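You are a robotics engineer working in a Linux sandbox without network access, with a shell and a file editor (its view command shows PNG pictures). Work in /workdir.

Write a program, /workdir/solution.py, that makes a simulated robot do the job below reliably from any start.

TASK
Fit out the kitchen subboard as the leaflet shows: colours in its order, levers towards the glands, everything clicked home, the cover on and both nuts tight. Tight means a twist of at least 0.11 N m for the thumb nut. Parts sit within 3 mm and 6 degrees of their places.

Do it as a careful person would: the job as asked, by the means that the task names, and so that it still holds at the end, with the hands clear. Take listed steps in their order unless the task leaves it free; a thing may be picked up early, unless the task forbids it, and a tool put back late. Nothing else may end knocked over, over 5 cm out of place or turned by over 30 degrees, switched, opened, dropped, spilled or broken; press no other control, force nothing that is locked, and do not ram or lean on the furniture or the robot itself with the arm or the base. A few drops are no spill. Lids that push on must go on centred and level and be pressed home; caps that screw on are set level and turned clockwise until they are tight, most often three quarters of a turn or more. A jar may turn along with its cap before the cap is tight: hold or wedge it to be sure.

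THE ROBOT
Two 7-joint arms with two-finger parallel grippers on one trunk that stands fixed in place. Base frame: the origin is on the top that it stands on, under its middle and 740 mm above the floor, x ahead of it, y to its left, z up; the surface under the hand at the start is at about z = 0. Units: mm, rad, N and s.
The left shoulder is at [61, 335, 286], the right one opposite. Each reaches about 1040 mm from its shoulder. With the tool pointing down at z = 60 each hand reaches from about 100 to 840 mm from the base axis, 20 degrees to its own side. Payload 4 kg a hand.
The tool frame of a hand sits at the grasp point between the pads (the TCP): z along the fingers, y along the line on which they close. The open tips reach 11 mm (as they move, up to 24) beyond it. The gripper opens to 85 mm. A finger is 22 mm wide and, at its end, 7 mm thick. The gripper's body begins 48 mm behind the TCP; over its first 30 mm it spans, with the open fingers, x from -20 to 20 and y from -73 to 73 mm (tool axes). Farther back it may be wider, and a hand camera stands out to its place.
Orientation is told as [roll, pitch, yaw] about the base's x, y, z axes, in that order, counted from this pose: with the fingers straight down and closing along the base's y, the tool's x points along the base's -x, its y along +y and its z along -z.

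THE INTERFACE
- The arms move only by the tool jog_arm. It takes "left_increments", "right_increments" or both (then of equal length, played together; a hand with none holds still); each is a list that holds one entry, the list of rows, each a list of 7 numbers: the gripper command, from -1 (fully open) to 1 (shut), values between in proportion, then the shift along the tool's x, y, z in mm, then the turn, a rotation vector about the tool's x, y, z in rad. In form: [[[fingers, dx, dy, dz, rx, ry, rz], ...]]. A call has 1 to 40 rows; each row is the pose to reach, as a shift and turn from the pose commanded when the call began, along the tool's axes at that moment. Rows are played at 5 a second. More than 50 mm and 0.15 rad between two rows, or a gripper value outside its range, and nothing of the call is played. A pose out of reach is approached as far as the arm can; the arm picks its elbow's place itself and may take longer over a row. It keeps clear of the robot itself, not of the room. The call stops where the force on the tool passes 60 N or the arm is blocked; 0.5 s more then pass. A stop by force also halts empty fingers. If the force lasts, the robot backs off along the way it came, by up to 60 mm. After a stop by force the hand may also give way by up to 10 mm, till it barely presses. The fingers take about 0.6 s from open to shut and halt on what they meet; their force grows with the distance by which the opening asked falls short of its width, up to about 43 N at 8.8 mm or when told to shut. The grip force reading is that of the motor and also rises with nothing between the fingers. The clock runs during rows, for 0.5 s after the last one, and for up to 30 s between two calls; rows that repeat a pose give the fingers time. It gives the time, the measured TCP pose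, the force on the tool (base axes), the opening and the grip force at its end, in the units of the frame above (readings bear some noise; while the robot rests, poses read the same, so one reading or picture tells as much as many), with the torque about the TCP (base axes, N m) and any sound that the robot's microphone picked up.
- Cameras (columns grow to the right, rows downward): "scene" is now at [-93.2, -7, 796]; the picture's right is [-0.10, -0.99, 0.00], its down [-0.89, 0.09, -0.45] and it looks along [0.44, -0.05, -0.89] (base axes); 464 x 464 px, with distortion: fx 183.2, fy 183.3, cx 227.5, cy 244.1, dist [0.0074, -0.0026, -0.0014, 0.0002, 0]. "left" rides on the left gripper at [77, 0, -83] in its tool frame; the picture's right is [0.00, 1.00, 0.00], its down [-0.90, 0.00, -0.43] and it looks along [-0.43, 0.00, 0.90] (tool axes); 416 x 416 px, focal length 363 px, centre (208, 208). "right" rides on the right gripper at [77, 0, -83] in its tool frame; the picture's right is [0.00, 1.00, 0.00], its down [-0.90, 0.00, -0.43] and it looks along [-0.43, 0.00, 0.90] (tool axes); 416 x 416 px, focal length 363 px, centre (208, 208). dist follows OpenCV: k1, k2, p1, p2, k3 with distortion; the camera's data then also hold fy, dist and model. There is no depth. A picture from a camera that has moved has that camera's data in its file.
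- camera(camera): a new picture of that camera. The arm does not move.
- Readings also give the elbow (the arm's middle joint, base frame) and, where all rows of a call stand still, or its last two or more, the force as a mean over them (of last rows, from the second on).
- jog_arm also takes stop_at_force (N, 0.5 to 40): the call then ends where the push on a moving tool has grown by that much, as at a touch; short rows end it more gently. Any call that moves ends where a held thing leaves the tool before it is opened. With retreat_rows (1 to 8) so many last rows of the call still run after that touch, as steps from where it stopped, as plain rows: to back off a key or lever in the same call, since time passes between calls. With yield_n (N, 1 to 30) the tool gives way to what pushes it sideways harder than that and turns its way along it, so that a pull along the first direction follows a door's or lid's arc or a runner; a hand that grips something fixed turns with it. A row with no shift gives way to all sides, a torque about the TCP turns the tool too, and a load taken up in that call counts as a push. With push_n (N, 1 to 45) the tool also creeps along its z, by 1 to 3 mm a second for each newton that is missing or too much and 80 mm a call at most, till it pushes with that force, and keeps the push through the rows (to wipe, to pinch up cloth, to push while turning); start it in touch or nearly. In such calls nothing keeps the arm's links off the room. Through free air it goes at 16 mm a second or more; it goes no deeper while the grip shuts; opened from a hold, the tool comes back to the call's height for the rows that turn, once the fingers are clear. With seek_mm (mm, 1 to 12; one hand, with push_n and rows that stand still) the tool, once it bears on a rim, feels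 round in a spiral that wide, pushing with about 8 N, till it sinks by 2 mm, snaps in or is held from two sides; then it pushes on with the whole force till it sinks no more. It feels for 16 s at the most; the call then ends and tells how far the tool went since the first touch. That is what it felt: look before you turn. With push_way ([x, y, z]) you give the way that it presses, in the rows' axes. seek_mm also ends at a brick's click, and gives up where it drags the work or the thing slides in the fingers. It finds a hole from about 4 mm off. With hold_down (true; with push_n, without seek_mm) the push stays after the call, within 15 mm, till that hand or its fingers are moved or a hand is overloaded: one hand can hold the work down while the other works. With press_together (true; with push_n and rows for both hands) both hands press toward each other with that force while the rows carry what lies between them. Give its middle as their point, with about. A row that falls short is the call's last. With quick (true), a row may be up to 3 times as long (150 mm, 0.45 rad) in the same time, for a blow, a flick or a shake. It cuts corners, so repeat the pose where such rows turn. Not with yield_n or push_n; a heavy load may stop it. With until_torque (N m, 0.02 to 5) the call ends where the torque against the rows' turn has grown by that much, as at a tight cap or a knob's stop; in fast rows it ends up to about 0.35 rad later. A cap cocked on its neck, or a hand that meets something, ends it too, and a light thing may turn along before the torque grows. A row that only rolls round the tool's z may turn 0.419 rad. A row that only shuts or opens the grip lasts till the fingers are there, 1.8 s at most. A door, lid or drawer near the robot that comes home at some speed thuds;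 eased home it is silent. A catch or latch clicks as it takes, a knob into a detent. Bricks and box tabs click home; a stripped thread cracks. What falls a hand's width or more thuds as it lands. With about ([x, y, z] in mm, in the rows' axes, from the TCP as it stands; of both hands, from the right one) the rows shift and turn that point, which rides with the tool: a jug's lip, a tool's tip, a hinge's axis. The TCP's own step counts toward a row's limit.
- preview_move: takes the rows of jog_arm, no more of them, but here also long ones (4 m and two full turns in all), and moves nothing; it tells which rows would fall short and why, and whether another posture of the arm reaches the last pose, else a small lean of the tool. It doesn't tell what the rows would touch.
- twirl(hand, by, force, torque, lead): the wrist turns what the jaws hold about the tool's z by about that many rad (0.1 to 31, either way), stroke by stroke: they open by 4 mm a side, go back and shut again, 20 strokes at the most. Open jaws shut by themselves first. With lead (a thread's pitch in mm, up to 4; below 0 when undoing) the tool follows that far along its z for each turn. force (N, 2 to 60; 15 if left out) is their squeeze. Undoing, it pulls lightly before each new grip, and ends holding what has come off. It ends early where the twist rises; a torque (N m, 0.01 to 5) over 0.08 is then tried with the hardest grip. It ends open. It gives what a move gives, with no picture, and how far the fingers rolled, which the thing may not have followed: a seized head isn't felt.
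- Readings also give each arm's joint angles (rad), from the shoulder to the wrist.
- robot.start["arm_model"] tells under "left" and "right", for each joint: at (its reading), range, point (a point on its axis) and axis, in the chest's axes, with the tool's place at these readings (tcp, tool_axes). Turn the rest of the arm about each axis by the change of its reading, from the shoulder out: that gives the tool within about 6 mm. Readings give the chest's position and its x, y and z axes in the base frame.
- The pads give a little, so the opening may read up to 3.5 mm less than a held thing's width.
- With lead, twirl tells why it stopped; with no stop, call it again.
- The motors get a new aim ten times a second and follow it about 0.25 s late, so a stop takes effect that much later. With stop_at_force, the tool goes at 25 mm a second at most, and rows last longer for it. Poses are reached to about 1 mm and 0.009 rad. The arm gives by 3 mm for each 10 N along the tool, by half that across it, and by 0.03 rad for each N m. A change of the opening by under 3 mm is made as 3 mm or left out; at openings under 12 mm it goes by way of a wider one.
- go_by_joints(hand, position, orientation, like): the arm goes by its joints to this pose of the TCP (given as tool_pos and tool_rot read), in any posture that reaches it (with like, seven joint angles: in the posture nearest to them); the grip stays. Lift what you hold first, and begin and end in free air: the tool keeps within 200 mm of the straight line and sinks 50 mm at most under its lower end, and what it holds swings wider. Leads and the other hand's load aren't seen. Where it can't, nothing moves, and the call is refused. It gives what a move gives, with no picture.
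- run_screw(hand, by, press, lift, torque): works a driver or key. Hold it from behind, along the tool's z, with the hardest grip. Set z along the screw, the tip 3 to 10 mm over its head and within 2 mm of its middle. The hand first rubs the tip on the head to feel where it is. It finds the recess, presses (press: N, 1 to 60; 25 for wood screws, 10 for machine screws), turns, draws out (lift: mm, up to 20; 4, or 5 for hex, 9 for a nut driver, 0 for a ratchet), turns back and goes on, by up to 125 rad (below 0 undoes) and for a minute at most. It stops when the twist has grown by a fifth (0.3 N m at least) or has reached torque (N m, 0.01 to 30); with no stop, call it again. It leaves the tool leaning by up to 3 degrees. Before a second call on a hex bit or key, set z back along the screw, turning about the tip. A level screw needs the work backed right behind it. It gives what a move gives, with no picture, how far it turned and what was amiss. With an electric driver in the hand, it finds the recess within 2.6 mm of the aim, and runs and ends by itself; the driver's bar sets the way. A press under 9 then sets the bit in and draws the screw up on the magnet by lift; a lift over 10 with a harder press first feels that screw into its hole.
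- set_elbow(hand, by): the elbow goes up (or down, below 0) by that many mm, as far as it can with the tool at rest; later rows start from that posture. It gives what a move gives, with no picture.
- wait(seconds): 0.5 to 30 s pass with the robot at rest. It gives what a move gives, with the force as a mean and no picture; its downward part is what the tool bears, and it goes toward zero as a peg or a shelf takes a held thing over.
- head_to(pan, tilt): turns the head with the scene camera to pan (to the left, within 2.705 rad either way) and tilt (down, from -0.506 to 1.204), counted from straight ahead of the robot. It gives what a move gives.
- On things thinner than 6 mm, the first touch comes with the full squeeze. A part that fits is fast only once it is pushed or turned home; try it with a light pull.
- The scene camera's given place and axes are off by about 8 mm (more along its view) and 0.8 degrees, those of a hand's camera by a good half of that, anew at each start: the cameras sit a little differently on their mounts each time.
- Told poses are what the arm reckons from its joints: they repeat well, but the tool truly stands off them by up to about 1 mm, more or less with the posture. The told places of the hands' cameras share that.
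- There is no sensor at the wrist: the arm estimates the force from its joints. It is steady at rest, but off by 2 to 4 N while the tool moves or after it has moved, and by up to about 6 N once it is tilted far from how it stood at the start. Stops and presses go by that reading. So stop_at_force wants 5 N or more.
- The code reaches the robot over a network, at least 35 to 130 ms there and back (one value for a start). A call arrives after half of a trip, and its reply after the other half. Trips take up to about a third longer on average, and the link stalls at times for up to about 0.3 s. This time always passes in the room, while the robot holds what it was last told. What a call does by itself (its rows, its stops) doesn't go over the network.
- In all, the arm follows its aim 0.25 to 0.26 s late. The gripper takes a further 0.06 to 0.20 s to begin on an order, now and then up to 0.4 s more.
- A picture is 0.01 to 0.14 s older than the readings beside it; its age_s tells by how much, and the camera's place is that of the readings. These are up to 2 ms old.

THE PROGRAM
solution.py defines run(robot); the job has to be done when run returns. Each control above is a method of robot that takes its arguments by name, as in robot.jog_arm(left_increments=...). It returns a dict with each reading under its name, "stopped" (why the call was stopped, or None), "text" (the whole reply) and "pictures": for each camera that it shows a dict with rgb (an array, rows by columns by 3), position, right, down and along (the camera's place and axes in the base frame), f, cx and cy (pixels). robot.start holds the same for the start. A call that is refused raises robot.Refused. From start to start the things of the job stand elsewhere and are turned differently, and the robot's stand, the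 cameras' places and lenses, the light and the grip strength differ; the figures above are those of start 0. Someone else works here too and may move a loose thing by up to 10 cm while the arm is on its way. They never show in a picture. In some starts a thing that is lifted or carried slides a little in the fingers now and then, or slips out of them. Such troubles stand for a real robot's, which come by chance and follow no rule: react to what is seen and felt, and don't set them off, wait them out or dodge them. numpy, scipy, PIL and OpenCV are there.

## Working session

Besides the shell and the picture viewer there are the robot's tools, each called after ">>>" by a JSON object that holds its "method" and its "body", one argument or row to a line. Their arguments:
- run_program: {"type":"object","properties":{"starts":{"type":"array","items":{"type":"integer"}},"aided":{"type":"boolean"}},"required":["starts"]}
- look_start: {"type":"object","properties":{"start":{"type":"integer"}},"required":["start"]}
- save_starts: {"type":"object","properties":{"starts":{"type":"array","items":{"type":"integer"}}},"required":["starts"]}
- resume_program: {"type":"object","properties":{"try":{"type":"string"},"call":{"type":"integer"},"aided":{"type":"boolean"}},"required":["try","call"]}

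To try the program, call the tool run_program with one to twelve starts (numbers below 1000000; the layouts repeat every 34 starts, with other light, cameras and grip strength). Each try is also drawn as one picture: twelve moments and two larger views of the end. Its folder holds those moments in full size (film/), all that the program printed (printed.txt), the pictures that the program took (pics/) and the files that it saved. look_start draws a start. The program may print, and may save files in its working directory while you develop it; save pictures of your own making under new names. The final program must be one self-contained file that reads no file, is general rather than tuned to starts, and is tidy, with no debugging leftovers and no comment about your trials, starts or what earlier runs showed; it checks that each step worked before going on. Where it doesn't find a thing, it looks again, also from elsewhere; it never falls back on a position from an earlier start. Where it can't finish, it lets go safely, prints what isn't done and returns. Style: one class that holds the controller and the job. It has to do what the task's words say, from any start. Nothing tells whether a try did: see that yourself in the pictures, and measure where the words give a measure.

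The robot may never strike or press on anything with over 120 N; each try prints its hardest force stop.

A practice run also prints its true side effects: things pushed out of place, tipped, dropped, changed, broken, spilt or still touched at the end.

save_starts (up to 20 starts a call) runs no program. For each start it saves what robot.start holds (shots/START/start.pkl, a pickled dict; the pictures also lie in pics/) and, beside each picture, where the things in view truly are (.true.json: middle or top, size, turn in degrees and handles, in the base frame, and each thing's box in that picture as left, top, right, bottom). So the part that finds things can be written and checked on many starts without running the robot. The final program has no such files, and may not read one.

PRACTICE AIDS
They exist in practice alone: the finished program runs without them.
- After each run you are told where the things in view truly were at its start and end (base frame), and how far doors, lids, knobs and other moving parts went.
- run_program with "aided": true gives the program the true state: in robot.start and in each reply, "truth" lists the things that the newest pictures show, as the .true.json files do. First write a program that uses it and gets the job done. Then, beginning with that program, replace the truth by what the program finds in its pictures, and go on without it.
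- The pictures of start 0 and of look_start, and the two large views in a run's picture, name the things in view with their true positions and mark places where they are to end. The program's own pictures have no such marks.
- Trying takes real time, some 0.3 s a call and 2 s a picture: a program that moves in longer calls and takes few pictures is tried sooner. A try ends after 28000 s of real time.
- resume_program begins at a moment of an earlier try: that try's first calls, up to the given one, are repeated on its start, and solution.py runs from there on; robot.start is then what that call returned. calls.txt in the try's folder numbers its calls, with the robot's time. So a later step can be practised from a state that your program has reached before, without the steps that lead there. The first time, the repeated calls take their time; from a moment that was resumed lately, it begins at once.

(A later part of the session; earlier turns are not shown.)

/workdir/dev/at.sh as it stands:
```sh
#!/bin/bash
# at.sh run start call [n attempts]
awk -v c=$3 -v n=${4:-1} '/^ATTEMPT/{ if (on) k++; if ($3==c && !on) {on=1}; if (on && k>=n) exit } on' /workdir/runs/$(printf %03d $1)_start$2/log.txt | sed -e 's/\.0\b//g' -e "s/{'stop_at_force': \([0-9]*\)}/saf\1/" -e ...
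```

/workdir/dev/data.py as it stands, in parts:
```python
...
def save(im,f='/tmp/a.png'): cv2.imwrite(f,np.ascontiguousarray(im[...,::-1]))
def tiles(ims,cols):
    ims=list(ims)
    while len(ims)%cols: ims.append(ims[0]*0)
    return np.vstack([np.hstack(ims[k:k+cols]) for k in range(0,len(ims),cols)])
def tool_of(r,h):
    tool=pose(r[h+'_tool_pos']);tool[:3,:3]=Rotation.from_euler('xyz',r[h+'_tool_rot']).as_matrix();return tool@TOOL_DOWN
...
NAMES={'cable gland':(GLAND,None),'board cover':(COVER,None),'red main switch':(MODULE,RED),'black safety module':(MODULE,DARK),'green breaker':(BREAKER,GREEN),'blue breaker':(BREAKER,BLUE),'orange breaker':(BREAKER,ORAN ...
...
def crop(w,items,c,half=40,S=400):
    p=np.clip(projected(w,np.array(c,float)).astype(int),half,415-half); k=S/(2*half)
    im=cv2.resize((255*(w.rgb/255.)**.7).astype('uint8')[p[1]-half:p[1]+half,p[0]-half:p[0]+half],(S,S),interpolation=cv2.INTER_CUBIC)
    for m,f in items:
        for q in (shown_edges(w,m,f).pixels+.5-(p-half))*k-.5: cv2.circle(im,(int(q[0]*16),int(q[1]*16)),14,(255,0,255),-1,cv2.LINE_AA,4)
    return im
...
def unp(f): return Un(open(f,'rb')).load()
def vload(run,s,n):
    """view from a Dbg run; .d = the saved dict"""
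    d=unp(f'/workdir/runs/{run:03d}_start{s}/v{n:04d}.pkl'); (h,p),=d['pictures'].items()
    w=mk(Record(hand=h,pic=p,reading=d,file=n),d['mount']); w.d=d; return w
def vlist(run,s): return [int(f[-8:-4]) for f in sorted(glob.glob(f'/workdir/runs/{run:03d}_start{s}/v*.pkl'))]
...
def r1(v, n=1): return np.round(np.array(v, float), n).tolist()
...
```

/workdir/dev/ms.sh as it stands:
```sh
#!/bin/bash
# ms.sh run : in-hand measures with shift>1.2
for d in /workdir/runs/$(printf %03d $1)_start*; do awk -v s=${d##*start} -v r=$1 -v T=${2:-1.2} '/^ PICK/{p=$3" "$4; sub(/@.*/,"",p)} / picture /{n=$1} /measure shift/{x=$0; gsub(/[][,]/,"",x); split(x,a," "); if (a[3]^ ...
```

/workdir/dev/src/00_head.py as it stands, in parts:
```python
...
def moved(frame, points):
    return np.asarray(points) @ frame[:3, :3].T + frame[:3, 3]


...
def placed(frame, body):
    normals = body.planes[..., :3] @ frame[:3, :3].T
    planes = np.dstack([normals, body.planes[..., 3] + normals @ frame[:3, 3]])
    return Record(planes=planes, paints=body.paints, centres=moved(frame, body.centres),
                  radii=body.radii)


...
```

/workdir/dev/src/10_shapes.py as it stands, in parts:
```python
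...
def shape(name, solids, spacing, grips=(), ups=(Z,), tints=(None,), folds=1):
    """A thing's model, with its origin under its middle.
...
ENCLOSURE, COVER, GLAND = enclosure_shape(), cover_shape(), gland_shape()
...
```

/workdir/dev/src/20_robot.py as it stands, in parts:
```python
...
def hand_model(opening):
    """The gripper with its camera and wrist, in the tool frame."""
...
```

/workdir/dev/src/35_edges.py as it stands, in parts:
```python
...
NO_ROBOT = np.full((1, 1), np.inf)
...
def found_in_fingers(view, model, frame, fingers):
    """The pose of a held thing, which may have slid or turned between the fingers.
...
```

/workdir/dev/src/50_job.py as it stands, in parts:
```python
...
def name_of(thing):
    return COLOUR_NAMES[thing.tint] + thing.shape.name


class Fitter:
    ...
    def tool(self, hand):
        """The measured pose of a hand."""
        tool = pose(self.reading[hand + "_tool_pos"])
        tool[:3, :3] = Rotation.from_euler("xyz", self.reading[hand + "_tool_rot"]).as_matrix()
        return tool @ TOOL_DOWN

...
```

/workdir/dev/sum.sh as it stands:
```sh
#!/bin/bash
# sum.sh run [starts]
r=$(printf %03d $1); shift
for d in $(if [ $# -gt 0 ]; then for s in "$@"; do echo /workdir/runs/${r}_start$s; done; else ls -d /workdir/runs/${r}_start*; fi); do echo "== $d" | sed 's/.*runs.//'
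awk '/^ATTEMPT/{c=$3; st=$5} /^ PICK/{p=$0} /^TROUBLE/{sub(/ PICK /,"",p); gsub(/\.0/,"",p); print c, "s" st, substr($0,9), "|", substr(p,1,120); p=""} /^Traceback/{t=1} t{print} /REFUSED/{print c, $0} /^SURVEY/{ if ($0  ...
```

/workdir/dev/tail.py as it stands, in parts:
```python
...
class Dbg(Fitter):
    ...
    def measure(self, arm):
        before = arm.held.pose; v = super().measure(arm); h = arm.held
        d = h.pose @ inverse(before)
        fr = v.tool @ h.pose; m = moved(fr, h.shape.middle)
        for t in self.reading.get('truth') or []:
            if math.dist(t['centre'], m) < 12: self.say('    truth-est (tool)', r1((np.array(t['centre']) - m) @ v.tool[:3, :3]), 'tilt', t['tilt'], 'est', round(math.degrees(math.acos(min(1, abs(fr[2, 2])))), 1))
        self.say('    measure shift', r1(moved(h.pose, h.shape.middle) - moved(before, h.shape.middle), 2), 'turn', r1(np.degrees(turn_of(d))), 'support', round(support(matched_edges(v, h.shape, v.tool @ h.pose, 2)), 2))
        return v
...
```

>>> {"method": "run_program", "body": {
  "starts": [2,3,7,9],
  "aided": true
}}

```text
start 2: the program ran to its end; ended at 1338 s after 549 calls; force stops 0; side effects: none; picture: runs/016_start2/film.png
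truly, at the start (base frame, mm): cable gland middle [432.0, -222.0, 10.0], turned -38.0 degrees; cable gland middle [181.0, -232.0, 10.0], turned 150.0 degrees; cable gland middle [237.0, -320.0, 10.0], turned -134.0 degrees; cable gland middle [403.0, -368.0, 10.0], turned 18.0 degrees; board cover middle [238.0, -529.0, 23.0], turned -162.0 degrees; red main switch middle [187.0, 353.0, 18.0], turned -26.0 degrees; black safety module middle [82.0, 131.0, 18.0], turned 52.0 degrees; green breaker middle [348.0, 219.0, 38.0], turned -87.0 degrees; green breaker middle [238.0, 143.0, 38.0], turned -79.0 degrees; blue breaker middle [351.0, 115.0, 38.0], turned -90.0 degrees; blue breaker middle [192.0, 251.0, 38.0], turned -98.0 degrees; blue breaker middle [367.0, 171.0, 38.0], turned -100.0 degrees; orange breaker middle [109.0, 6.0, 38.0], turned -68.0 degrees; yellow breaker middle [354.0, 280.0, 38.0], turned -92.0 degrees; yellow breaker middle [222.0, 200.0, 38.0], turned -82.0 degrees; end bracket middle [466.0, 79.0, 5.0], turned -168.0 degrees
truly, at the end (base frame, mm): cable gland middle [238.0, -163.0, 20.0], turned -90.0 degrees; cable gland middle [239.0, -37.0, 20.0], turned 90.0 degrees; cable gland middle [238.0, -79.0, 20.0], turned 90.0 degrees; cable gland middle [239.0, -121.0, 20.0], turned 90.0 degrees; board cover middle [238.0, -529.0, 23.0], turned -162.0 degrees; red main switch middle [327.0, -10.0, 45.0], turned -90.0 degrees; black safety module middle [327.0, -46.0, 45.0], turned -90.0 degrees; green breaker middle [327.0, -73.0, 45.0], turned -90.0 degrees; green breaker middle [327.0, -91.0, 45.0], turned -90.0 degrees; blue breaker middle [327.0, -109.0, 45.0], turned -90.0 degrees; blue breaker middle [327.0, -145.0, 45.0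], turned -90.0 degrees; blue breaker middle [327.0, -126.0, 45.0], turned -90.0 degrees; orange breaker middle [327.0, -163.0, 45.0], turned -90.0 degrees; yellow breaker middle [327.0, -199.0, 45.0], turned -90.0 degrees; yellow breaker middle [327.0, -181.0, 45.0], turned -90.0 degrees; end bracket middle [390.0, 135.0, 5.0], turned 20.0 degrees
left 4 troubles 5 calls 546 pictures 109 real 1502 cpu 256

start 3: the program ran to its end; ended at 1920 s after 658 calls; force stops 0; side effects: none; picture: runs/016_start3/film.png
truly, at the start (base frame, mm): cable gland middle [193.0, -70.0, 10.0], turned 58.0 degrees; cable gland middle [377.0, -218.0, 10.0], turned 64.0 degrees; cable gland middle [428.0, 108.0, 10.0], turned -69.0 degrees; cable gland middle [229.0, -244.0, 10.0], turned -7.0 degrees; board cover middle [385.0, -439.0, 23.0], turned 169.0 degrees; red main switch middle [420.0, 493.0, 18.0], turned -126.0 degrees; green breaker middle [344.0, 310.0, 38.0], turned -91.0 degrees; green breaker middle [120.0, 188.0, 38.0], turned -55.0 degrees; blue breaker middle [347.0, 202.0, 38.0], turned -84.0 degrees; blue breaker middle [198.0, 382.0, 38.0], turned -106.0 degrees; blue breaker middle [336.0, 248.0, 38.0], turned -98.0 degrees; orange breaker middle [146.0, 93.0, 38.0], turned -99.0 degrees; yellow breaker middle [370.0, 361.0, 38.0], turned -115.0 degrees; yellow breaker middle [168.0, 284.0, 38.0], turned -77.0 degrees; end bracket middle [559.0, 293.0, 5.0], turned 78.0 degrees; blue neutral bar middle [572.0, 397.0, 7.0], turned -163.0 degrees
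truly, at the end (base frame, mm): board cover middle [328.0, 1.0, 53.0], turned -90.0 degrees; red main switch middle [327.0, 90.0, 45.0], turned -90.0 degrees; black safety module middle [327.0, 54.0, 45.0], turned -90.0 degrees; green breaker middle [327.0, 27.0, 45.0], turned -89.0 degrees; green breaker middle [327.0, 9.0, 45.0], turned -90.0 degrees; blue breaker middle [327.0, -9.0, 45.0], turned -90.0 degrees; blue breaker middle [327.0, -45.0, 45.0], turned -90.0 degrees; blue breaker middle [327.0, -27.0, 45.0], turned -90.0 degrees; orange breaker middle [327.0, -63.0, 45.0], turned -90.0 degrees; yellow breaker middle [327.0, -81.0, 45.0], turned -90.0 degrees; yellow breaker middle [327.0, -99.0, 45.0], turned -89.0 degrees; thumb nut middle [263.0, 116.0, 70.0], turned 90.0 degrees; thumb nut middle [391.0, -116.0, 70.0], turned 75.0 degrees
left 0 troubles 3 calls 658 pictures 124 real 1981 cpu 278

start 7: the program ran to its end; ended at 609 s after 201 calls; force stops 0; side effects: none; picture: runs/016_start7/film.png
truly, at the start (base frame, mm): cable gland middle [123.0, 134.0, 10.0], turned 45.0 degrees; cable gland middle [455.0, 136.0, 10.0], turned -113.0 degrees; cable gland middle [178.0, 183.0, 10.0], turned -153.0 degrees; cable gland middle [448.0, -28.0, 10.0], turned -119.0 degrees; board cover middle [306.0, -355.0, 23.0], turned 81.0 degrees; red main switch middle [607.0, 330.0, 18.0], turned -60.0 degrees; black safety module middle [469.0, 619.0, 18.0], turned 42.0 degrees; green breaker middle [367.0, 414.0, 38.0], turned -99.0 degrees; green breaker middle [169.0, 353.0, 38.0], turned -100.0 degrees; blue breaker middle [407.0, 315.0, 38.0], turned -83.0 degrees; blue breaker middle [197.0, 451.0, 38.0], turned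 -87.0 degrees; blue breaker middle [297.0, 349.0, 38.0], turned -69.0 degrees; orange breaker middle [227.0, 279.0, 38.0], turned -85.0 degrees; yellow breaker middle [341.0, 479.0, 38.0], turned -72.0 degrees; yellow breaker middle [254.0, 403.0, 38.0], turned -100.0 degrees; end bracket middle [647.0, 488.0, 5.0], turned 127.0 degrees
truly, at the end (base frame, mm): cable gland middle [123.0, 134.0, 10.0], turned 45.0 degrees; cable gland middle [455.0, 136.0, 10.0], turned -113.0 degrees; cable gland middle [178.0, 183.0, 10.0], turned -153.0 degrees; cable gland middle [448.0, -28.0, 10.0], turned -119.0 degrees; board cover middle [306.0, -355.0, 23.0], turned 81.0 degrees; red main switch middle [607.0, 330.0, 18.0], turned -60.0 degrees; black safety module middle [469.0, 619.0, 18.0], turned 42.0 degrees; green breaker middle [367.0, 414.0, 38.0], turned -99.0 degrees; green breaker middle [169.0, 353.0, 38.0], turned -100.0 degrees; blue breaker middle [407.0, 315.0, 38.0], turned -83.0 degrees; blue breaker middle [197.0, 451.0, 38.0], turned -87.0 degrees; blue breaker middle [297.0, 349.0, 38.0], turned -69.0 degrees; orange breaker middle [227.0, 279.0, 38.0], turned -85.0 degrees; yellow breaker middle [341.0, 479.0, 38.0], turned -72.0 degrees; yellow breaker middle [254.0, 403.0, 38.0], turned -100.0 degrees; end bracket middle [647.0, 488.0, 5.0], turned 127.0 degrees
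left 19 troubles 4 calls 201 pictures 58 real 811 cpu 229

start 9: the program ran to its end; ended at 1449 s after 625 calls; force stops 0; side effects: wb stop is still touched; picture: runs/016_start9/film.png
truly, at the start (base frame, mm): cable gland middle [191.0, -285.0, 10.0], turned -41.0 degrees; cable gland middle [435.0, -472.0, 10.0], turned -74.0 degrees; board cover middle [259.0, -718.0, 23.0], turned -140.0 degrees; red main switch middle [391.0, 161.0, 18.0], turned 53.0 degrees; black safety module middle [678.0, -11.0, 18.0], turned 87.0 degrees; green breaker middle [391.0, 14.0, 38.0], turned -78.0 degrees; green breaker middle [212.0, -45.0, 38.0], turned -97.0 degrees; blue breaker middle [345.0, -102.0, 38.0], turned -78.0 degrees; blue breaker middle [194.0, 52.0, 38.0], turned -96.0 degrees; blue breaker middle [368.0, -57.0, 38.0], turned -86.0 degrees; orange breaker middle [142.0, -150.0, 38.0], turned -88.0 degrees; yellow breaker middle [432.0, 65.0, 38.0], turned -97.0 degrees; yellow breaker middle [202.0, -3.0, 38.0], turned -92.0 degrees; end bracket middle [447.0, -196.0, 5.0], turned -18.0 degrees; blue neutral bar middle [533.0, -58.0, 7.0], turned -162.0 degrees; green earth bar middle [99.0, 78.0, 7.0], turned 149.0 degrees
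truly, at the end (base frame, mm): cable gland middle [238.0, -279.0, 20.0], turned 90.0 degrees; cable gland middle [239.0, -237.0, 20.0], turned -90.0 degrees; cable gland middle [238.0, -321.0, 20.0], turned 90.0 degrees; cable gland middle [239.0, -363.0, 20.0], turned 90.0 degrees; board cover middle [259.0, -718.0, 23.0], turned -140.0 degrees; red main switch middle [327.0, -210.0, 45.0], turned -90.0 degrees; black safety module middle [327.0, -246.0, 45.0], turned -90.0 degrees; green breaker middle [327.0, -273.0, 45.0], turned -91.0 degrees; green breaker middle [327.0, -291.0, 45.0], turned -90.0 degrees; blue breaker middle [327.0, -309.0, 45.0], turned -90.0 degrees; blue breaker middle [327.0, -345.0, 45.0], turned -90.0 degrees; blue breaker middle [327.0, -327.0, 45.0], turned -90.0 degrees; orange breaker middle [327.0, -363.0, 45.0], turned -90.0 degrees; yellow breaker middle [327.0, -381.0, 45.0], turned -90.0 degrees; yellow breaker middle [327.0, -399.0, 45.0], turned -90.0 degrees; end bracket middle [327.0, -417.0, 121.0], turned -90.0 degrees
left 4 troubles 5 calls 625 pictures 118 real 1585 cpu 251
```

```bash
cd /workdir; dev/sum.sh 16; dev/ms.sh 16
```

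```text
016_start2
48    REFUSED go_by_joints it found no way there; nothing moved
201    REFUSED go_by_joints it found no way there; nothing moved
369 s12 the blue breaker slipped out | right blue breaker@[191.7, 251.3, 37.9] yaw-98 up[-0, 0, 1] s0.59 w45 tilt 0>0 cost 12 open 61 SEAT
495    REFUSED go_by_joints it found no way there; nothing moved
509 s16 the end bracket slipped out | right end bracket@[347.1, 199.8, 17.2] yaw180 up[0, 0, 1] s10 w52 tilt 0>0 cost 21 open 68 SEAT
518 s16 the end bracket wasn't where it had been | left end bracket@[238.4, -82, 17] yaw1 up[0, -0, 1] s0.43 w10 tilt 30>30 cost 53 open 26 to [387, 160, 2]
524 s16 the fingers missed the end bracket | left end bracket@[374.6, 95.8, 5] yaw-152 up[1, 0, -0] s0.70 w52 tilt 30>60 cost 72 open 63 to [507, 240, 2]
539 s16 the end bracket wasn't where it had been | right end bracket@[375.2, 96.3, 5] yaw24 up[1, -0, 0] s0.70 w52 tilt 30>60 cost 72 open 59.5 to [387, 240, 2]
016_start3
493 s16 the end bracket has slid in the fingers | left end bracket@[558.4, 295.8, 5] yaw-63 up[1, -0, 0] s0.56 w52 tilt 60>30 cost 53 open 68 SEAT
516 s16 the end bracket has slid in the fingers | left end bracket@[387, 259.8, 16.8] yaw30 up[0, 0, 1] s10 w52 tilt 0>0 cost 20 open 68 SEAT
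531 s16 the end bracket wasn't where it had been | left end bracket@[387, 259.8, 16.8] yaw0 up[0, 0, 1] s10 w52 tilt 3>3 cost 20 open 68 SEAT
016_start7
100 s1 no clear way for the arm was found | left green bar@[536.3, 434, 7.1] yaw45 up[-0, 1, 0] s0.71 w56 tilt 30>60 cost 108 open 72 to [-13, -240, 2]
114 s1 the green bar has slid in the fingers | right green bar@[427.3, -159.9, 7] yaw150 up[0, 1, 0] s10 w56 tilt 30>60 cost 65 open 72 to [547, -320, 2]
147 s1 the green bar slipped out | right green bar@[547.5, -319.8, 10.4] yaw180 up[0, 0, 1] s10 w14 tilt 0>0 cost 11 open 30 SEAT
157 s1 no green bar was found | 
016_start9
56 s0 the blue bar has slid in the fingers | right blue bar@[532.8, -57.6, 7] yaw-161 up[-0, 1, -0] s0.54 w56 tilt 45>45 cost 65 open 72 to [547, 160, 2]
567 s16 the end bracket has slid in the fingers | right end bracket@[547, 40, 17.3] yaw150 up[0, 0, 1] s10 w52 tilt 3>3 cost 22 open 68 SEAT
586 s16 the end bracket has slid in the fingers | right end bracket@[387, 40.3, 17.5] yaw-30 up[0, 0, 1] s10 w52 tilt 3>3 cost 22 open 68 SEAT
601 s16 the end bracket has slid in the fingers | right end bracket@[387, 40.3, 17.5] yaw-30 up[0, 0, 1] s10 w52 tilt 3>3 cost 22 open 68 SEAT
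616 s16 the end bracket has slid in the fingers | right end bracket@[387, 40.3, 17.5] yaw-30 up[0, 0, 1] s10 w52 tilt 3>3 cost 22 open 68 SEAT
16:2:291 green breaker -0.31 -0.03 2.45 turn 4.2 sup 0.36
16:2:293 green breaker -0.31 -0.12 -1.77 turn -4.1 sup 0.52
16:2:484 yellow breaker -0.84 0.06 0.04 turn -3.4 sup 0.36
16:3:362 blue breaker -1.38 0.06 0.42 turn -4.1 sup 0.35
16:3:384 blue breaker -2.72 0.01 -0.09 turn -8.6 sup 0.42
16:3:428 orange breaker -2.31 -0.02 -0.25 turn -6.8 sup 0.4
16:3:508 end bracket -4.62 0.01 -6.37 turn 10.4 sup 0.68
16:3:512 end bracket 1.85 -0.02 10.65 turn -11.1 sup 0.68
16:3:525 end bracket -3.01 0.01 1.17 turn 17.2 sup 0.62
16:3:630 thumb nut -2.49 0.03 3.5 turn -2.8 sup 0.56
16:3:643 thumb nut -1.11 0.01 2.65 turn 3.9 sup 0.59
16:9:65 blue bar -1.6 0.0 3.66 turn 4.3 sup 0.82
16:9:99 blue bar 1.69 0.04 3.04 turn -0.3 sup 0.71
16:9:405 blue breaker -0.97 0.15 3.88 turn -0.6 sup 0.59
16:9:433 blue breaker -0.93 0.05 -0.18 turn -3.6 sup 0.3
16:9:498 yellow breaker -1.18 -0.0 -0.19 turn -4.7 sup 0.4
16:9:530 yellow breaker -0.71 0.01 -0.23 turn -4.1 sup 0.35
16:9:579 end bracket -1.68 0.0 -0.14 turn 16.7 sup 0.49
16:9:582 end bracket -0.32 0.03 3.14 turn -17.7 sup 0.49
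16:9:595 end bracket -3.84 0.08 2.76 turn 19.9 sup 0.42
16:9:597 end bracket 1.12 -0.06 1.49 turn -22.4 sup 0.51
16:9:610 end bracket -3.81 0.01 2.78 turn 19.0 sup 0.46
16:9:612 end bracket 1.34 0.01 1.04 turn -19.5 sup 0.52
16:9:625 end bracket -4.3 -0.04 2.55 turn 18.5 sup 0.5
```

View /workdir/runs/016_start3/film.png

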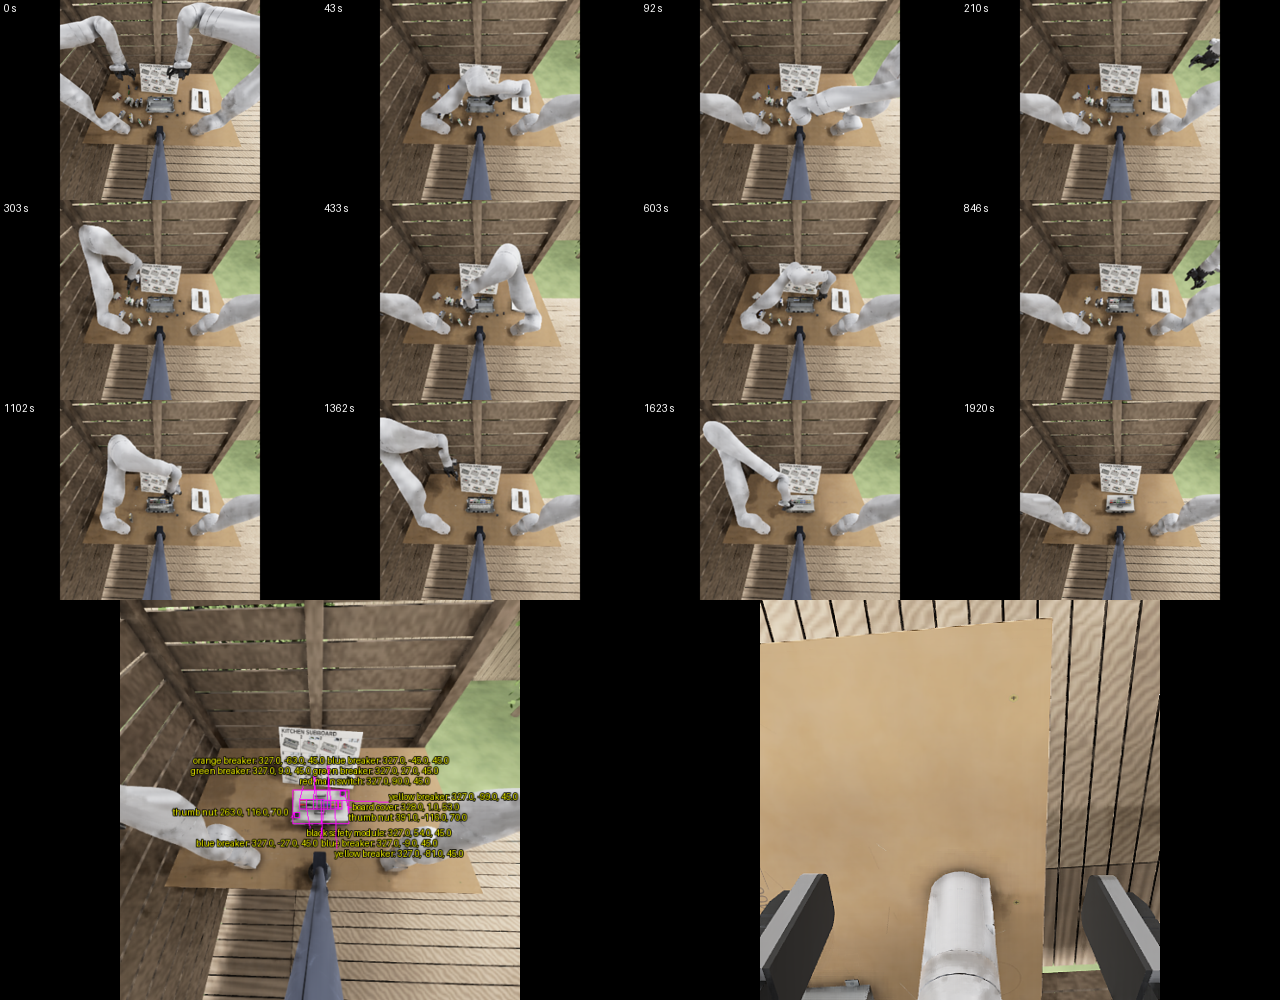

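```bash
cd /workdir; cat dev/t_held.py; dev/at.sh 16 9 567; dev/at.sh 16 2 509; grep -h -A1 "truth-est" runs/016_start*/log.txt | grep -v "^--" | paste - - | awk '{$1=$1};1' | sed -e 's/truth-est (tool) //' -e 's/measure shift//' | awk 'NR%6==0' | head -50
```

```text
from data import *
ims=[]
for a in sys.argv[1:]:
    r,s,n=map(int,a.split(':')); w=vload(r,s,n); h=w.d['held']; fr=w.tool@h.pose
    half=int(h.shape.radius*2.6+30) if h.shape is not COVER else 207; half=min(half,207)
    ims+=[crop(w,[],moved(fr,h.shape.middle),half),crop(w,[(h.shape,fr)],moved(fr,h.shape.middle),half)]
save(tiles(ims,4))
ATTEMPT call 567 step 16 end bracket t1301 cpu 226
 PICK right end bracket@[547,40,17.3] yaw150 up[0,0,1] s1.00 w52 tilt 3>3 cost 22 open 68 SEAT
 568 t1305 r jog 2r [0,0,0] -> [495.7,69,125.4] F [2,-2,-1] w 85.3
 569 t1314 r go_ -> [426.8,-20.1,199.1] F [0,-2,1] w 85.3
 570 t1318 r go_ -> [537.4,45.7,125.8] F [1,-2,2] w 85.3
 571 picture right
 again end bracket@[548.4,39.6,17.3] yaw150 up[0,0,1] s1.00 shift [1.4,-0.5,0]
 572 t1320 r jog 2r [0,0,0] -> [537.3,45.6,125.9] F [1,-2,2] w 68.5
 573 t1324 r jog 6r [1,0.3,82.8] saf10 -> [539.8,44.1,43.6] F [2,-2,1] w 68.5
 574 t1326 r jog 2r [0,0,0] -> [539.8,44.1,43.9] F [1,-2,2] w 52.1
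 575 t1328 r jog 7r [-5.6,0.2,-104.2] -> [540.1,44.5,148.1] F [1,-2,1] w 52.1
 576 t1337 r go_ -> [326.6,-425.7,147.7] F [1,-2,0] w 52.1
 577 picture right
 truth-est (tool) [1.3,-0.4,0.4] tilt 0 est 0.1
 measure shift [-0.3,-0.03,0] turn [0,0,0] support 0.35
 enclosure [-0.81,0.4,0] [0,0,-0.03]
 578 t1342 r jog 5r [4,-0.3,89.7] saf10 -> [326.6,-424.6,57.8] F [2,-1,2] w 52.1
 579 picture right
 truth-est (tool) [2.1,-0.5,0.7] tilt 0 est 16.7
 measure shift [-1.68,0,-0.14] turn [0,16.7,0] support 0.49
 enclosure [-0.29,0.3,0] [0,0,0.02]
TROUBLE the end bracket has slid in the fingers
 580 t1344 r jog 5r [-3.7,0.5,-90.3] -> [326.7,-425.9,148.6] F [1,-2,1] w 52.1
 581 t1350 r go_ -> [403.9,30.9,143.9] F [-1,-3,1] w 52.1
 582 picture right
 truth-est (tool) [2,-0.4,-2.3] tilt 17 est 18
 measure shift [-0.32,0.03,3.14] turn [0,-17.7,0] support 0.49
 583 t1356 r jog 9r [23.1,0.3,86.3] saf10 -> [397,33.8,54.4] F [0,-2,3] w 52.1
 584 t1357 r jog 2r [0.5,-0.2,15.8] saf7 -> [397.4,34.3,44.3] F [1,-3,1] w 52.1 STOP
 over [0.46,-0.13,-4.64] [-0.2,-0.2,0]
 585 t1358 r jog 2r [0,0,0] -> [397.3,34.3,44.2] F [1,-3,0] w 68.5
 586 t1360 r jog 6r [-1.2,0.2,-82] -> [399.1,34,126.2] F [1,-3,1] w 68.5
ATTEMPT call 509 step 16 end bracket t1220 cpu 212
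 PICK right end bracket@[347.1,199.8,17.2] yaw180 up[0,0,1] s1.00 w52 tilt 0>0 cost 21 open 68 SEAT
 510 t1225 r jog 2r [0,0,0] -> [288,199.8,124.5] F [-2,0,0] w 85.2
 511 t1229 r go_ -> [155.2,140.1,198.9] F [0,0,0] w 85.2
 512 t1231 r go_ -> [339.6,200,125.5] F [0,-1,0] w 85.2
 513 picture right
 again end bracket@[347.8,200.1,17.2] yaw180 up[0,0,1] s1.00 shift [0.7,0.3,0]
 514 t1232 r jog 2r [0,0,0] -> [339.2,200.1,126] F [-1,-1,0] w 68.5
 515 t1237 r jog 6r [0.5,0,80.5] saf10 -> [339.1,199.8,45.2] F [-1,-1,0] w 68.5
 516 t1238 r jog 2r [0,0,0] -> [339.1,199.7,45.3] F [-1,-1,0] w 52.1
 517 t1240 r jog 7r [0.3,-0.3,-104.8] -> [340.2,200.1,150.2] F [0,0,-1] w 52.1
 518 t1244 r go_ -> [389.1,95.3,159.9] F [-1,-1,-1] w 0 stopped=stopped (right hand): the held thing left the tool; the commanded pose is now the meas
TROUBLE the end bracket slipped out
[0.8, 0.3, 0.2] tilt 1 est 0.2  [-0.09, -0.06, 0.0] turn [-0.0, 0.0, -0.0] support 0.57
[-0.2, 0.1, 1.0] tilt 1 est 0.2  [0.31, -0.04, 0.01] turn [0.0, -0.0, -0.0] support 0.52
[0.8, 0.6, -2.2] tilt 0 est 4.2  [-0.31, -0.03, 2.45] turn [0.0, 4.2, -0.0] support 0.36
[0.9, 0.1, -0.5] tilt 0 est 0.2  [-0.14, -0.01, 0.0] turn [-0.0, 0.0, -0.0] support 0.47
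[1.1, 0.1, 0.2] tilt 0 est 0.1  [-0.06, 0.1, 0.01] turn [0.0, -0.0, -0.0] support 0.42
[-0.5, -0.4, 0.3] tilt 1 est 0.5  [-0.11, -0.03, 0.0] turn [-0.0, 0.0, 0.0] support 0.33
[0.9, -0.0, -0.5] tilt 0 est 0.0  [-0.04, -0.0, -0.0] turn [-0.0, 0.0, -0.0] support 0.77
[-0.3, -0.4, 0.6] tilt 0 est 0.0  [-0.0, 0.03, 0.0] turn [0.0, -0.0, 0.0] support 0.54
[0.2, -0.6, 0.4] tilt 0 est 0.0  [-0.07, 0.02, 0.01] turn [0.0, -0.1, -0.0] support 0.65
[-0.3, -0.0, 0.2] tilt 1 est 0.5  [-0.02, 0.01, 0.0] turn [0.0, 0.0, 0.0] support 0.59
[0.0, -0.3, 0.3] tilt 1 est 0.3  [0.12, 0.04, 0.01] turn [0.0, -0.0, -0.0] support 0.34
[0.4, -0.3, -0.1] tilt 0 est 0.1  [-0.05, -0.01, -0.0] turn [-0.0, 0.0, -0.0] support 0.62
[-0.7, -0.3, 1.0] tilt 0 est 0.3  [0.76, 0.01, 0.0] turn [0.0, 0.0, -0.0] support 0.34
[2.7, -0.2, -2.7] tilt 86 est 90.0  [-0.35, -0.01, -0.0] turn [-0.0, 0.0, 0.0] support 0.63
[0.5, -0.0, 0.8] tilt 0 est 0.2  [0.16, 0.14, 0.0] turn [0.0, 0.0, 0.0] support 0.72
[0.8, 0.2, 0.4] tilt 1 est 0.1  [-0.3, 0.1, 0.0] turn [0.0, -0.0, 0.0] support 0.55
[-1.5, 0.3, -0.3] tilt 0 est 0.1  [-0.1, 0.01, 0.01] turn [0.0, -0.0, -0.0] support 0.36
[0.2, 0.2, -0.9] tilt 0 est 0.0  [0.06, 0.05, 0.01] turn [-0.0, -0.0, 0.0] support 0.49
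[1.3, 0.4, 0.3] tilt 0 est 3.4  [-0.93, 0.05, -0.18] turn [0.0, -3.6, 0.0] support 0.3
[1.5, 0.1, 0.1] tilt 0 est 4.5  [-1.18, -0.0, -0.19] turn [-0.0, -4.7, 0.0] support 0.4
[1.3, -0.4, 0.4] tilt 0 est 0.1  [-0.3, -0.03, 0.0] turn [0.0, -0.0, -0.0] support 0.35
[3.8, 0.1, -3.2] tilt 19 est 19.2  [1.34, 0.01, 1.04] turn [-0.0, -19.5, 0.0] support 0.52
```

```bash
cd /workdir/dev; cat > t_meas2.py <<'E'
from data import *
ims=[]
for a in sys.argv[1:]:
    r,s,n=map(int,a.split(':')); w=vload(r,s,n); h=w.d['held']; fr=w.tool@h.pose
    fingers = placed(w.tool, hand_model(round(h.width)).fingers); close = Record(**vars(w) | {"robot": NO_ROBOT})
    f2=found_in_fingers(close,h.shape,fr,fingers)
    half=int(h.shape.radius*2.6+30) if h.shape is not COVER else 207; half=min(half,207); c=moved(fr,h.shape.middle)
    ims+=[crop(w,[],c,half),crop(close,[(h.shape,fr)],c,half),crop(close,[(h.shape,f2)],c,half)]
save(tiles(ims,3))
E
python3 t_meas2.py 16:9:577 16:9:579 16:3:384
```

```text
(no output)
```

View /tmp/a.png

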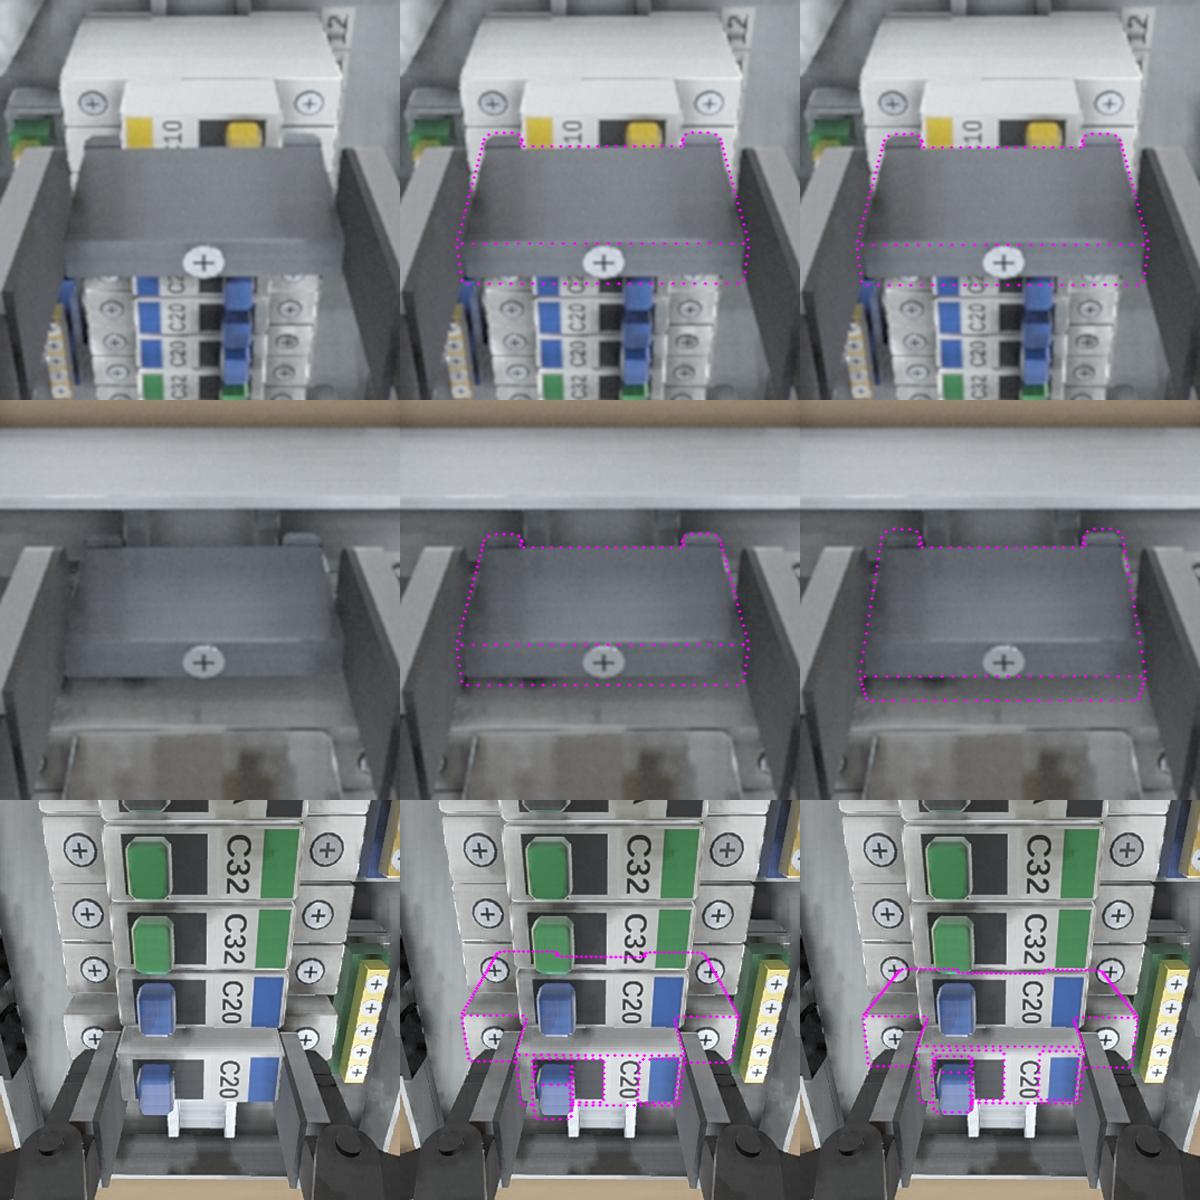

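```bash
cd /workdir/dev; cat > t_slides.py <<'E'
from data import *
import re
# for each held picture: true centre in tool frame relative to the grasp-time model
for run in map(int,sys.argv[1:]):
  for D in sorted(glob.glob(f'/workdir/runs/{run:03d}_start*')):
    s=int(D.split('start')[1]); L=open(D+'/log.txt').read().split('\n'); first=None; out=[]
    picks=set(); last=0
    for l in L:
        if l.startswith('ATTEMPT'): picks.add(int(l.split()[2]))
    cur=None
    for n in vlist(run,s):
        d=unp(D+f'/v{n:04d}.pkl'); h=d['held']
        if not h: first=None; continue
        (hand,p),=d['pictures'].items(); tool=tool_of(d,hand)
        if first is None: first=h.pose
        m=moved(tool@first,h.shape.middle)
        for t in d.get('truth') or []:
            if math.dist(t['centre'],m)<16 and NAMES.get(t['name'],(0,))[0] is h.shape:
                e=(np.array(t['centre'])-m)@tool[:3,:3]; tl=math.degrees(math.acos(min(1,abs((tool@first)[2,2])))); dt=min(abs(t['tilt']-tl),abs(180-t['tilt']-tl))
                if np.linalg.norm(e[[0,2]])>1.9 or dt>2.2: print(f'{run}:{s}:{n}',name_of(h),'w',h.width,'true-nominal',r1(e),'tilt',t['tilt'],round(tl),'gravity(tool)',r1(-tool[2,:3],1))
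E
python3 t_slides.py 15 16; python3 -c "
from data import *
d=unp('/workdir/runs/016_start9/v0579.pkl'); print([t for t in d['truth'] if 'brack' in t['name']])"
```

```text
16:2:395 blue breaker w 45 true-nominal [-0.7, 0.3, 2.0] tilt 2 0 gravity(tool) [0.9, 0.0, 0.5]
16:9:99 blue bar w 14 true-nominal [2.6, 0.2, 0.7] tilt 0 0 gravity(tool) [-0.0, -0.0, 1.0]
16:9:101 blue bar w 14 true-nominal [3.1, 0.5, 0.5] tilt 0 0 gravity(tool) [-0.1, 0.0, 1.0]
16:9:507 yellow breaker w 45 true-nominal [-1.6, 0.5, 0.3] tilt 0 5 gravity(tool) [-0.1, -0.0, 1.0]
16:9:563 end bracket w 52 true-nominal [-0.8, -0.6, 1.8] tilt 0 0 gravity(tool) [-0.9, -0.0, 0.5]
[{'name': 'end bracket', 'centre': [327.0, -415.0, 31.0], 'size': [10.0, 52.0, 34.0], 'yaw': -89.0, 'tilt': 0, 'foot_top_z': [14.0, 48.0]}]
```

```bash
cd /workdir; grep -n "ATTEMPT" runs/016_start9/log.txt | awk '{printf "%s(%s) ", $3,$5}'; echo; W=120 dev/at.sh 16 9 395 | tail -32; W=170 dev/at.sh 16 3 620 | tail -24
```

```text
56(0) 72(0) 87(0) 110(1) 122(1) 140(1) 164(2) 187(3) 209(4) 229(5) 246(5) 273(6) 287(6) 312(7) 326(7) 351(8) 374(9) 397(10) 420(11) 443(12) 466(13) 488(14) 518(15) 541(16) 553(16) 567(16) 586(16) 601(16) 616(16) 
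```

```bash
cd /workdir; W=130 dev/at.sh 16 9 397 | tail -32; grep -n "ATTEMPT" runs/016_start3/log.txt | tail -4;  tail -62 runs/016_start3/log.txt | sed -e 's/\.0\b//g' -e 's/, /,/g' -e 's/  */ /g' | cut -c1-170
```

```text
 401 t978 l jog 5r [-0.3,-0.7,53.7] saf10 -> [345.3,-105.7,73.5] F [0,0,-1] w 60.9
 402 t979 l jog 2r [0,0,0] -> [345.7,-105.9,74.5] F [0,0,1] w 45.1
 403 t981 l jog 7r [5.3,0,-104.6] -> [345.3,-105.4,179.1] F [0,-1,-2] w 45.1
 404 t984 l go_ -> [327,-315.5,178.9] F [0,0,-1] w 45.1
 405 picture left
 truth-est (tool) [1.2,0.7,-3.3] tilt 0 est 0.5
 measure shift [-0.97,0.15,3.88] turn [0,-0.6,0] support 0.59
 enclosure [0.08,0.72,-0.04] [0,0,0.01]
 406 t989 l jog 5r [-4.3,-0.9,86.8] saf10 -> [327.3,-315.7,91.3] F [0,0,-1] w 45.1
 407 picture left
 truth-est (tool) [0.8,0.2,-2.9] tilt 0 est 0.2
 measure shift [0.06,-0.01,0] turn [0,0,0] support 0.65
 enclosure [0.32,0.62,-0.02] [0,0,-0.01]
 settle [1.8,0.2,-0.7] [0.1,0.2,-0.1]
 408 t990 l jog 2r [-2,0,-0.8] saf10 -> [327.6,-313.3,92.9] F [0,1,-2] w 45.1
 settle [-0.6,0.5,0.9] [0.1,0.2,-0.1]
 409 t992 l jog 2r [0.3,0.3,0.9] saf10 -> [326.8,-314,91.1] F [0,0,-2] w 45.1
 settle [0.6,-0.6,-0.9] [0,-0.2,0.3]
 410 t992 l jog 2r [-0.3,-0.5,-0.9] saf10 -> [327.9,-313.5,92.9] F [0,0,-2] w 45.1
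 settle [0.1,0.5,0.9] [0,-0.2,0.3]
 411 t993 l jog 2r [0.1,0.6,0.9] saf10 -> [327,-313.6,91.3] F [0,-1,-1] w 45.1
 412 t994 l jog 2r [-0.6,-0.1,9.8] saf7 -> [327.5,-313.4,82.2] F [0,2,0] w 45.1
 over [-0.16,0.23,-1.82] [0,-0.1,-0.2]
 over [0.25,0.24,-1.82] [0,-0.1,-0.2]
 413 t999 l jog 21r [0,0,0] {'push_n': 45} -> [327.5,-315,77.8] F [-7,20,44] w 44.7 heard=snap
 414 t1000 l jog 2r [1.1,0,-15.3] -> [327.5,-315,77.8] F [-3,10,24] w 44.7
 415 t1001 l jog 2r [0.6,0,-8.4] -> [327.5,-315,77.8] F [-1,5,14] w 44.7
 416 t1002 l jog 2r [0.3,0,-4.7] -> [327.5,-315,77.8] F [0,2,7] w 44.7
 417 t1004 l jog 2r [0,0,0] -> [327.3,-313.5,77.7] F [0,0,0] w 52.1
 418 t1006 l jog 5r [-0.6,0.7,-51.4] -> [326.6,-309.7,123] F [0,-1,0] w 52.1
 419 t1007 l jog 2r [0,0,0] -> [326.6,-309.7,122.9] F [0,-1,0] w 84.8
 420 picture left
889:ATTEMPT call 568 step 17 cover t1358 cpu 263
931:ATTEMPT call 594 step 18 thumb nut t1405 cpu 266
976:ATTEMPT call 622 step 19 thumb nut t1642 cpu 269
993:ATTEMPT call 634 step 19 thumb nut t1684 cpu 275
 617 t1623 l twi {'by': 31,'force': 15,'torque': 0.3,'lead': 1} -> [263,115.4,93.7] F [-1,-0,-0] w 37.6 stopped=the twist at the wrist rose to the torque asked for finger
 0.2,285.8] | chest axes: [[1,0,0],[0,1,0],[0,0,1]] | head pan,tilt: [0.024,1.087] | fingers rolled: 8.762 | strokes: 5 | stopped: the twist at the wrist rose to the torq
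 618 t1635 l twi {'by': 31,'force': 15,'torque': 0.3,'lead': 1} -> [263.1,115.6,93.5] F [-1,-0,1] w 38.7 stopped=the twist at the wrist rose to the torque asked for finge
 0.2,285.8] | chest axes: [[1,0,0],[0,1,0],[0,0,1]] | head pan,tilt: [0.024,1.087] | fingers rolled: 0.035 | strokes: 2 | stopped: the twist at the wrist rose to the torq
 619 t1636 l jog 2r [0,0,0] -> [263.1,115.6,93.5] F [-1,-0,1] w 31.7
 620 t1640 l jog 20r [-1.2,-1,-43.5] -> [264.2,112.7,136.9] F [-0,-0,-1] w 31.7
 621 t1642 l jog 2r [0,0,0] -> [264.2,112.8,136.8] F [-0,-0,-1] w 85.1
 622 picture left
ATTEMPT call 622 step 19 thumb nut t1642 cpu 269
 PICK left thumb nut@[437.8,-27.7,7.6] yaw-6 up[-0,0,1] s0.56 w25 tilt 3>3 cost 28 open 41 to [347,-260,2]
 623 t1655 l go_ {'dq': 0.03} -> [445.5,-28.7,130.3] F [-1,-0,0] w 85.1
 624 picture left
 again thumb nut@[437.1,-28.9,7.6] yaw1 up[-0,0,1] s0.60 shift [-0.6,-1.2,-0]
 625 t1658 l jog 2r [0,0,0] -> [445.4,-28.6,129.3] F [-2,-1,1] w 40.8
 626 t1663 l jog 6r [-2.6,-0.2,101.4] {'stop_at_force': 10} -> [442.7,-28.4,28.7] F [-1,-0,1] w 40.8
 627 t1664 l jog 2r [0,0,0] -> [442.8,-28.5,28.6] F [-1,-0,2] w 25.6
 628 t1666 l jog 7r [5.7,-0.2,-105.3] -> [442.6,-28.9,134.5] F [-1,-1,-0] w 25.6
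 629 t1674 l go_ {'dq': 0.02} -> [345,-255.4,134.6] F [1,1,-1] w 25.6
 630 picture left
 measure shift [-2.49,0.03,3.5] turn [0,-2.8,-0] support 0.56
 631 t1679 l jog 7r [-4.2,0.6,94] {'stop_at_force': 10} -> [344.5,-256.2,39.8] F [-1,-1,0] w 25.6
 632 t1681 l jog 2r [-1.5,-0.1,15.7] {'stop_at_force': 7} -> [345.1,-256.8,28.3] F [0,-0,2] w 25.6 stopped=stopped in row 2 (left hand): the force on the tool changed by 
 over [-0.46,0.22,-6.26] [0.1,-0.1,-0]
 633 t1682 l jog 2r [0,0,0] -> [345.1,-256.8,28.2] F [0,-1,1] w 41.3
 634 t1684 l jog 6r [5.2,0.1,-102] -> [341.8,-252,130.3] F [2,-0,0] w 41.3
ATTEMPT call 634 step 19 thumb nut t1684 cpu 275
 PICK left thumb nut@[347.2,-260.2,8] yaw120 up[0,0,1] s1.00 w25 tilt 0>0 cost 12 open 41 SEAT
 635 t1686 l jog 2r [0,0,0] -> [342,-252.1,130] F [1,-0,0] w 85.1
 636 t1692 l go_ {'dq': 0.03} -> [346.8,-260.3,128.7] F [0,-1,1] w 85.1
 637 picture left
 again thumb nut@[347.4,-262.3,8] yaw118 up[-0,-0,1] s1.00 shift [0.2,-2.1,-0]
 638 t1695 l jog 2r [0,0,0] -> [346.8,-260.4,128.9] F [1,-1,1] w 40.8
 639 t1700 l jog 6r [-0.6,-1.5,102.3] {'stop_at_force': 10} -> [347.7,-261.8,26.5] F [1,-1,1] w 40.8
 640 t1701 l jog 2r [0,0,0] -> [347.7,-261.8,26.7] F [1,-1,2] w 25.9
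 641 t1703 l jog 7r [0.2,0,-105] -> [347.7,-262,131.9] F [0,0,-0] w 25.9
 642 t1711 l go_ {'dq': 0.01} -> [390.7,-116.1,131.7] F [2,-1,0] w 25.9
 643 picture left
 measure shift [-1.11,0.01,2.65] turn [-0,3.9,0] support 0.59
 enclosure [-0.57,-0.27,0] [-0,-0,-0.03]
 644 t1713 l jog 3r [2.1,-0.6,28.2] {'stop_at_force': 10} -> [393.2,-116.3,102.9] F [-1,-1,1] w 25.9
 645 picture left
 measure shift [-0.06,0.08,0] turn [0,-0,-0] support 0.59
 enclosure [-0.73,0,0] [-0,-0,-0.05]
 646 t1715 l jog 2r [1,0.2,13.4] {'stop_at_force': 7} -> [392.9,-116.6,94] F [0,-1,2] w 25.6 stopped=stopped in row 2 (left hand): the force on the tool changed by as muc
 over [0.11,-0.26,2.5] [0,-0.1,-0]
 over [0.11,-0.25,2.5] [0,-0.1,-0]
 647 t1779 l twi {'by': 31,'force': 15,'torque': 0.3,'lead': 1} -> [391.4,-116.6,92.9] F [1,-1,1] w 38.7 fingers rolled=16.232
 ] | right_elbow: [53.9,-304.1,705.9] | chest position: [0,-0.2,285.8] | chest axes: [[1,0,0],[0,1,0],[0,0,1]] | head pan,tilt: [0.024,1.087] | fingers rolled: 16.232 | s
 648 t1839 l twi {'by': 31,'force': 15,'torque': 0.3,'lead': 1} -> [391.3,-117,90.2] F [2,0,0] w 37.6 fingers rolled=12.566
 ] | right_elbow: [53.9,-304.1,705.9] | chest position: [0,-0.2,285.8] | chest axes: [[1,0,0],[0,1,0],[0,0,1]] | head pan,tilt: [0.024,1.087] | fingers rolled: 12.566 | s
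 649 t1891 l twi {'by': 31,'force': 15,'torque': 0.3,'lead': 1} -> [391.9,-116.6,89] F [0,-0,0] w 37.6 stopped=the twist at the wrist rose to the torque asked for fingers
 0.2,285.8] | chest axes: [[1,0,0],[0,1,0],[0,0,1]] | head pan,tilt: [0.024,1.087] | fingers rolled: 8.762 | strokes: 5 | stopped: the twist at the wrist rose to the torq
 650 t1902 l twi {'by': 31,'force': 15,'torque': 0.3,'lead': 1} -> [392.2,-116.1,89] F [-0,0,0] w 38.7 stopped=the twist at the wrist rose to the torque asked for fingers
 0.2,285.8] | chest axes: [[1,0,0],[0,1,0],[0,0,1]] | head pan,tilt: [0.024,1.087] | fingers rolled: 0.017 | strokes: 2 | stopped: the twist at the wrist rose to the torq
 651 t1904 l jog 2r [0,0,0] -> [392.2,-116.1,89] F [-0,0,0] w 31.7
 652 t1909 l jog 23r [-1.3,-1.7,-47.6] -> [396,-118.9,136.7] F [-0,-1,-0] w 31.7
 653 t1910 l jog 2r [0,0,0] -> [396,-118.9,136.5] F [-0,-1,0] w 85.1
 654 picture left
 655 t1912 l go_ {'dq': 0} -> [483.8,206.8,271] F [-1,-2,-0] w 85.1
 656 t1915 l go_ {'dq': 0.11} -> [330.8,433.1,339.5] F [-0,-1,1] w 85.1
 657 t1917 l go_ {'dq': 0.07} -> [211.7,570.7,339.3] F [0,-0,-0] w 85.1
 658 t1920 l go_ {'dq': 0.08} -> [36.2,614,340.1] F [1,-0,0] w 85.1
```

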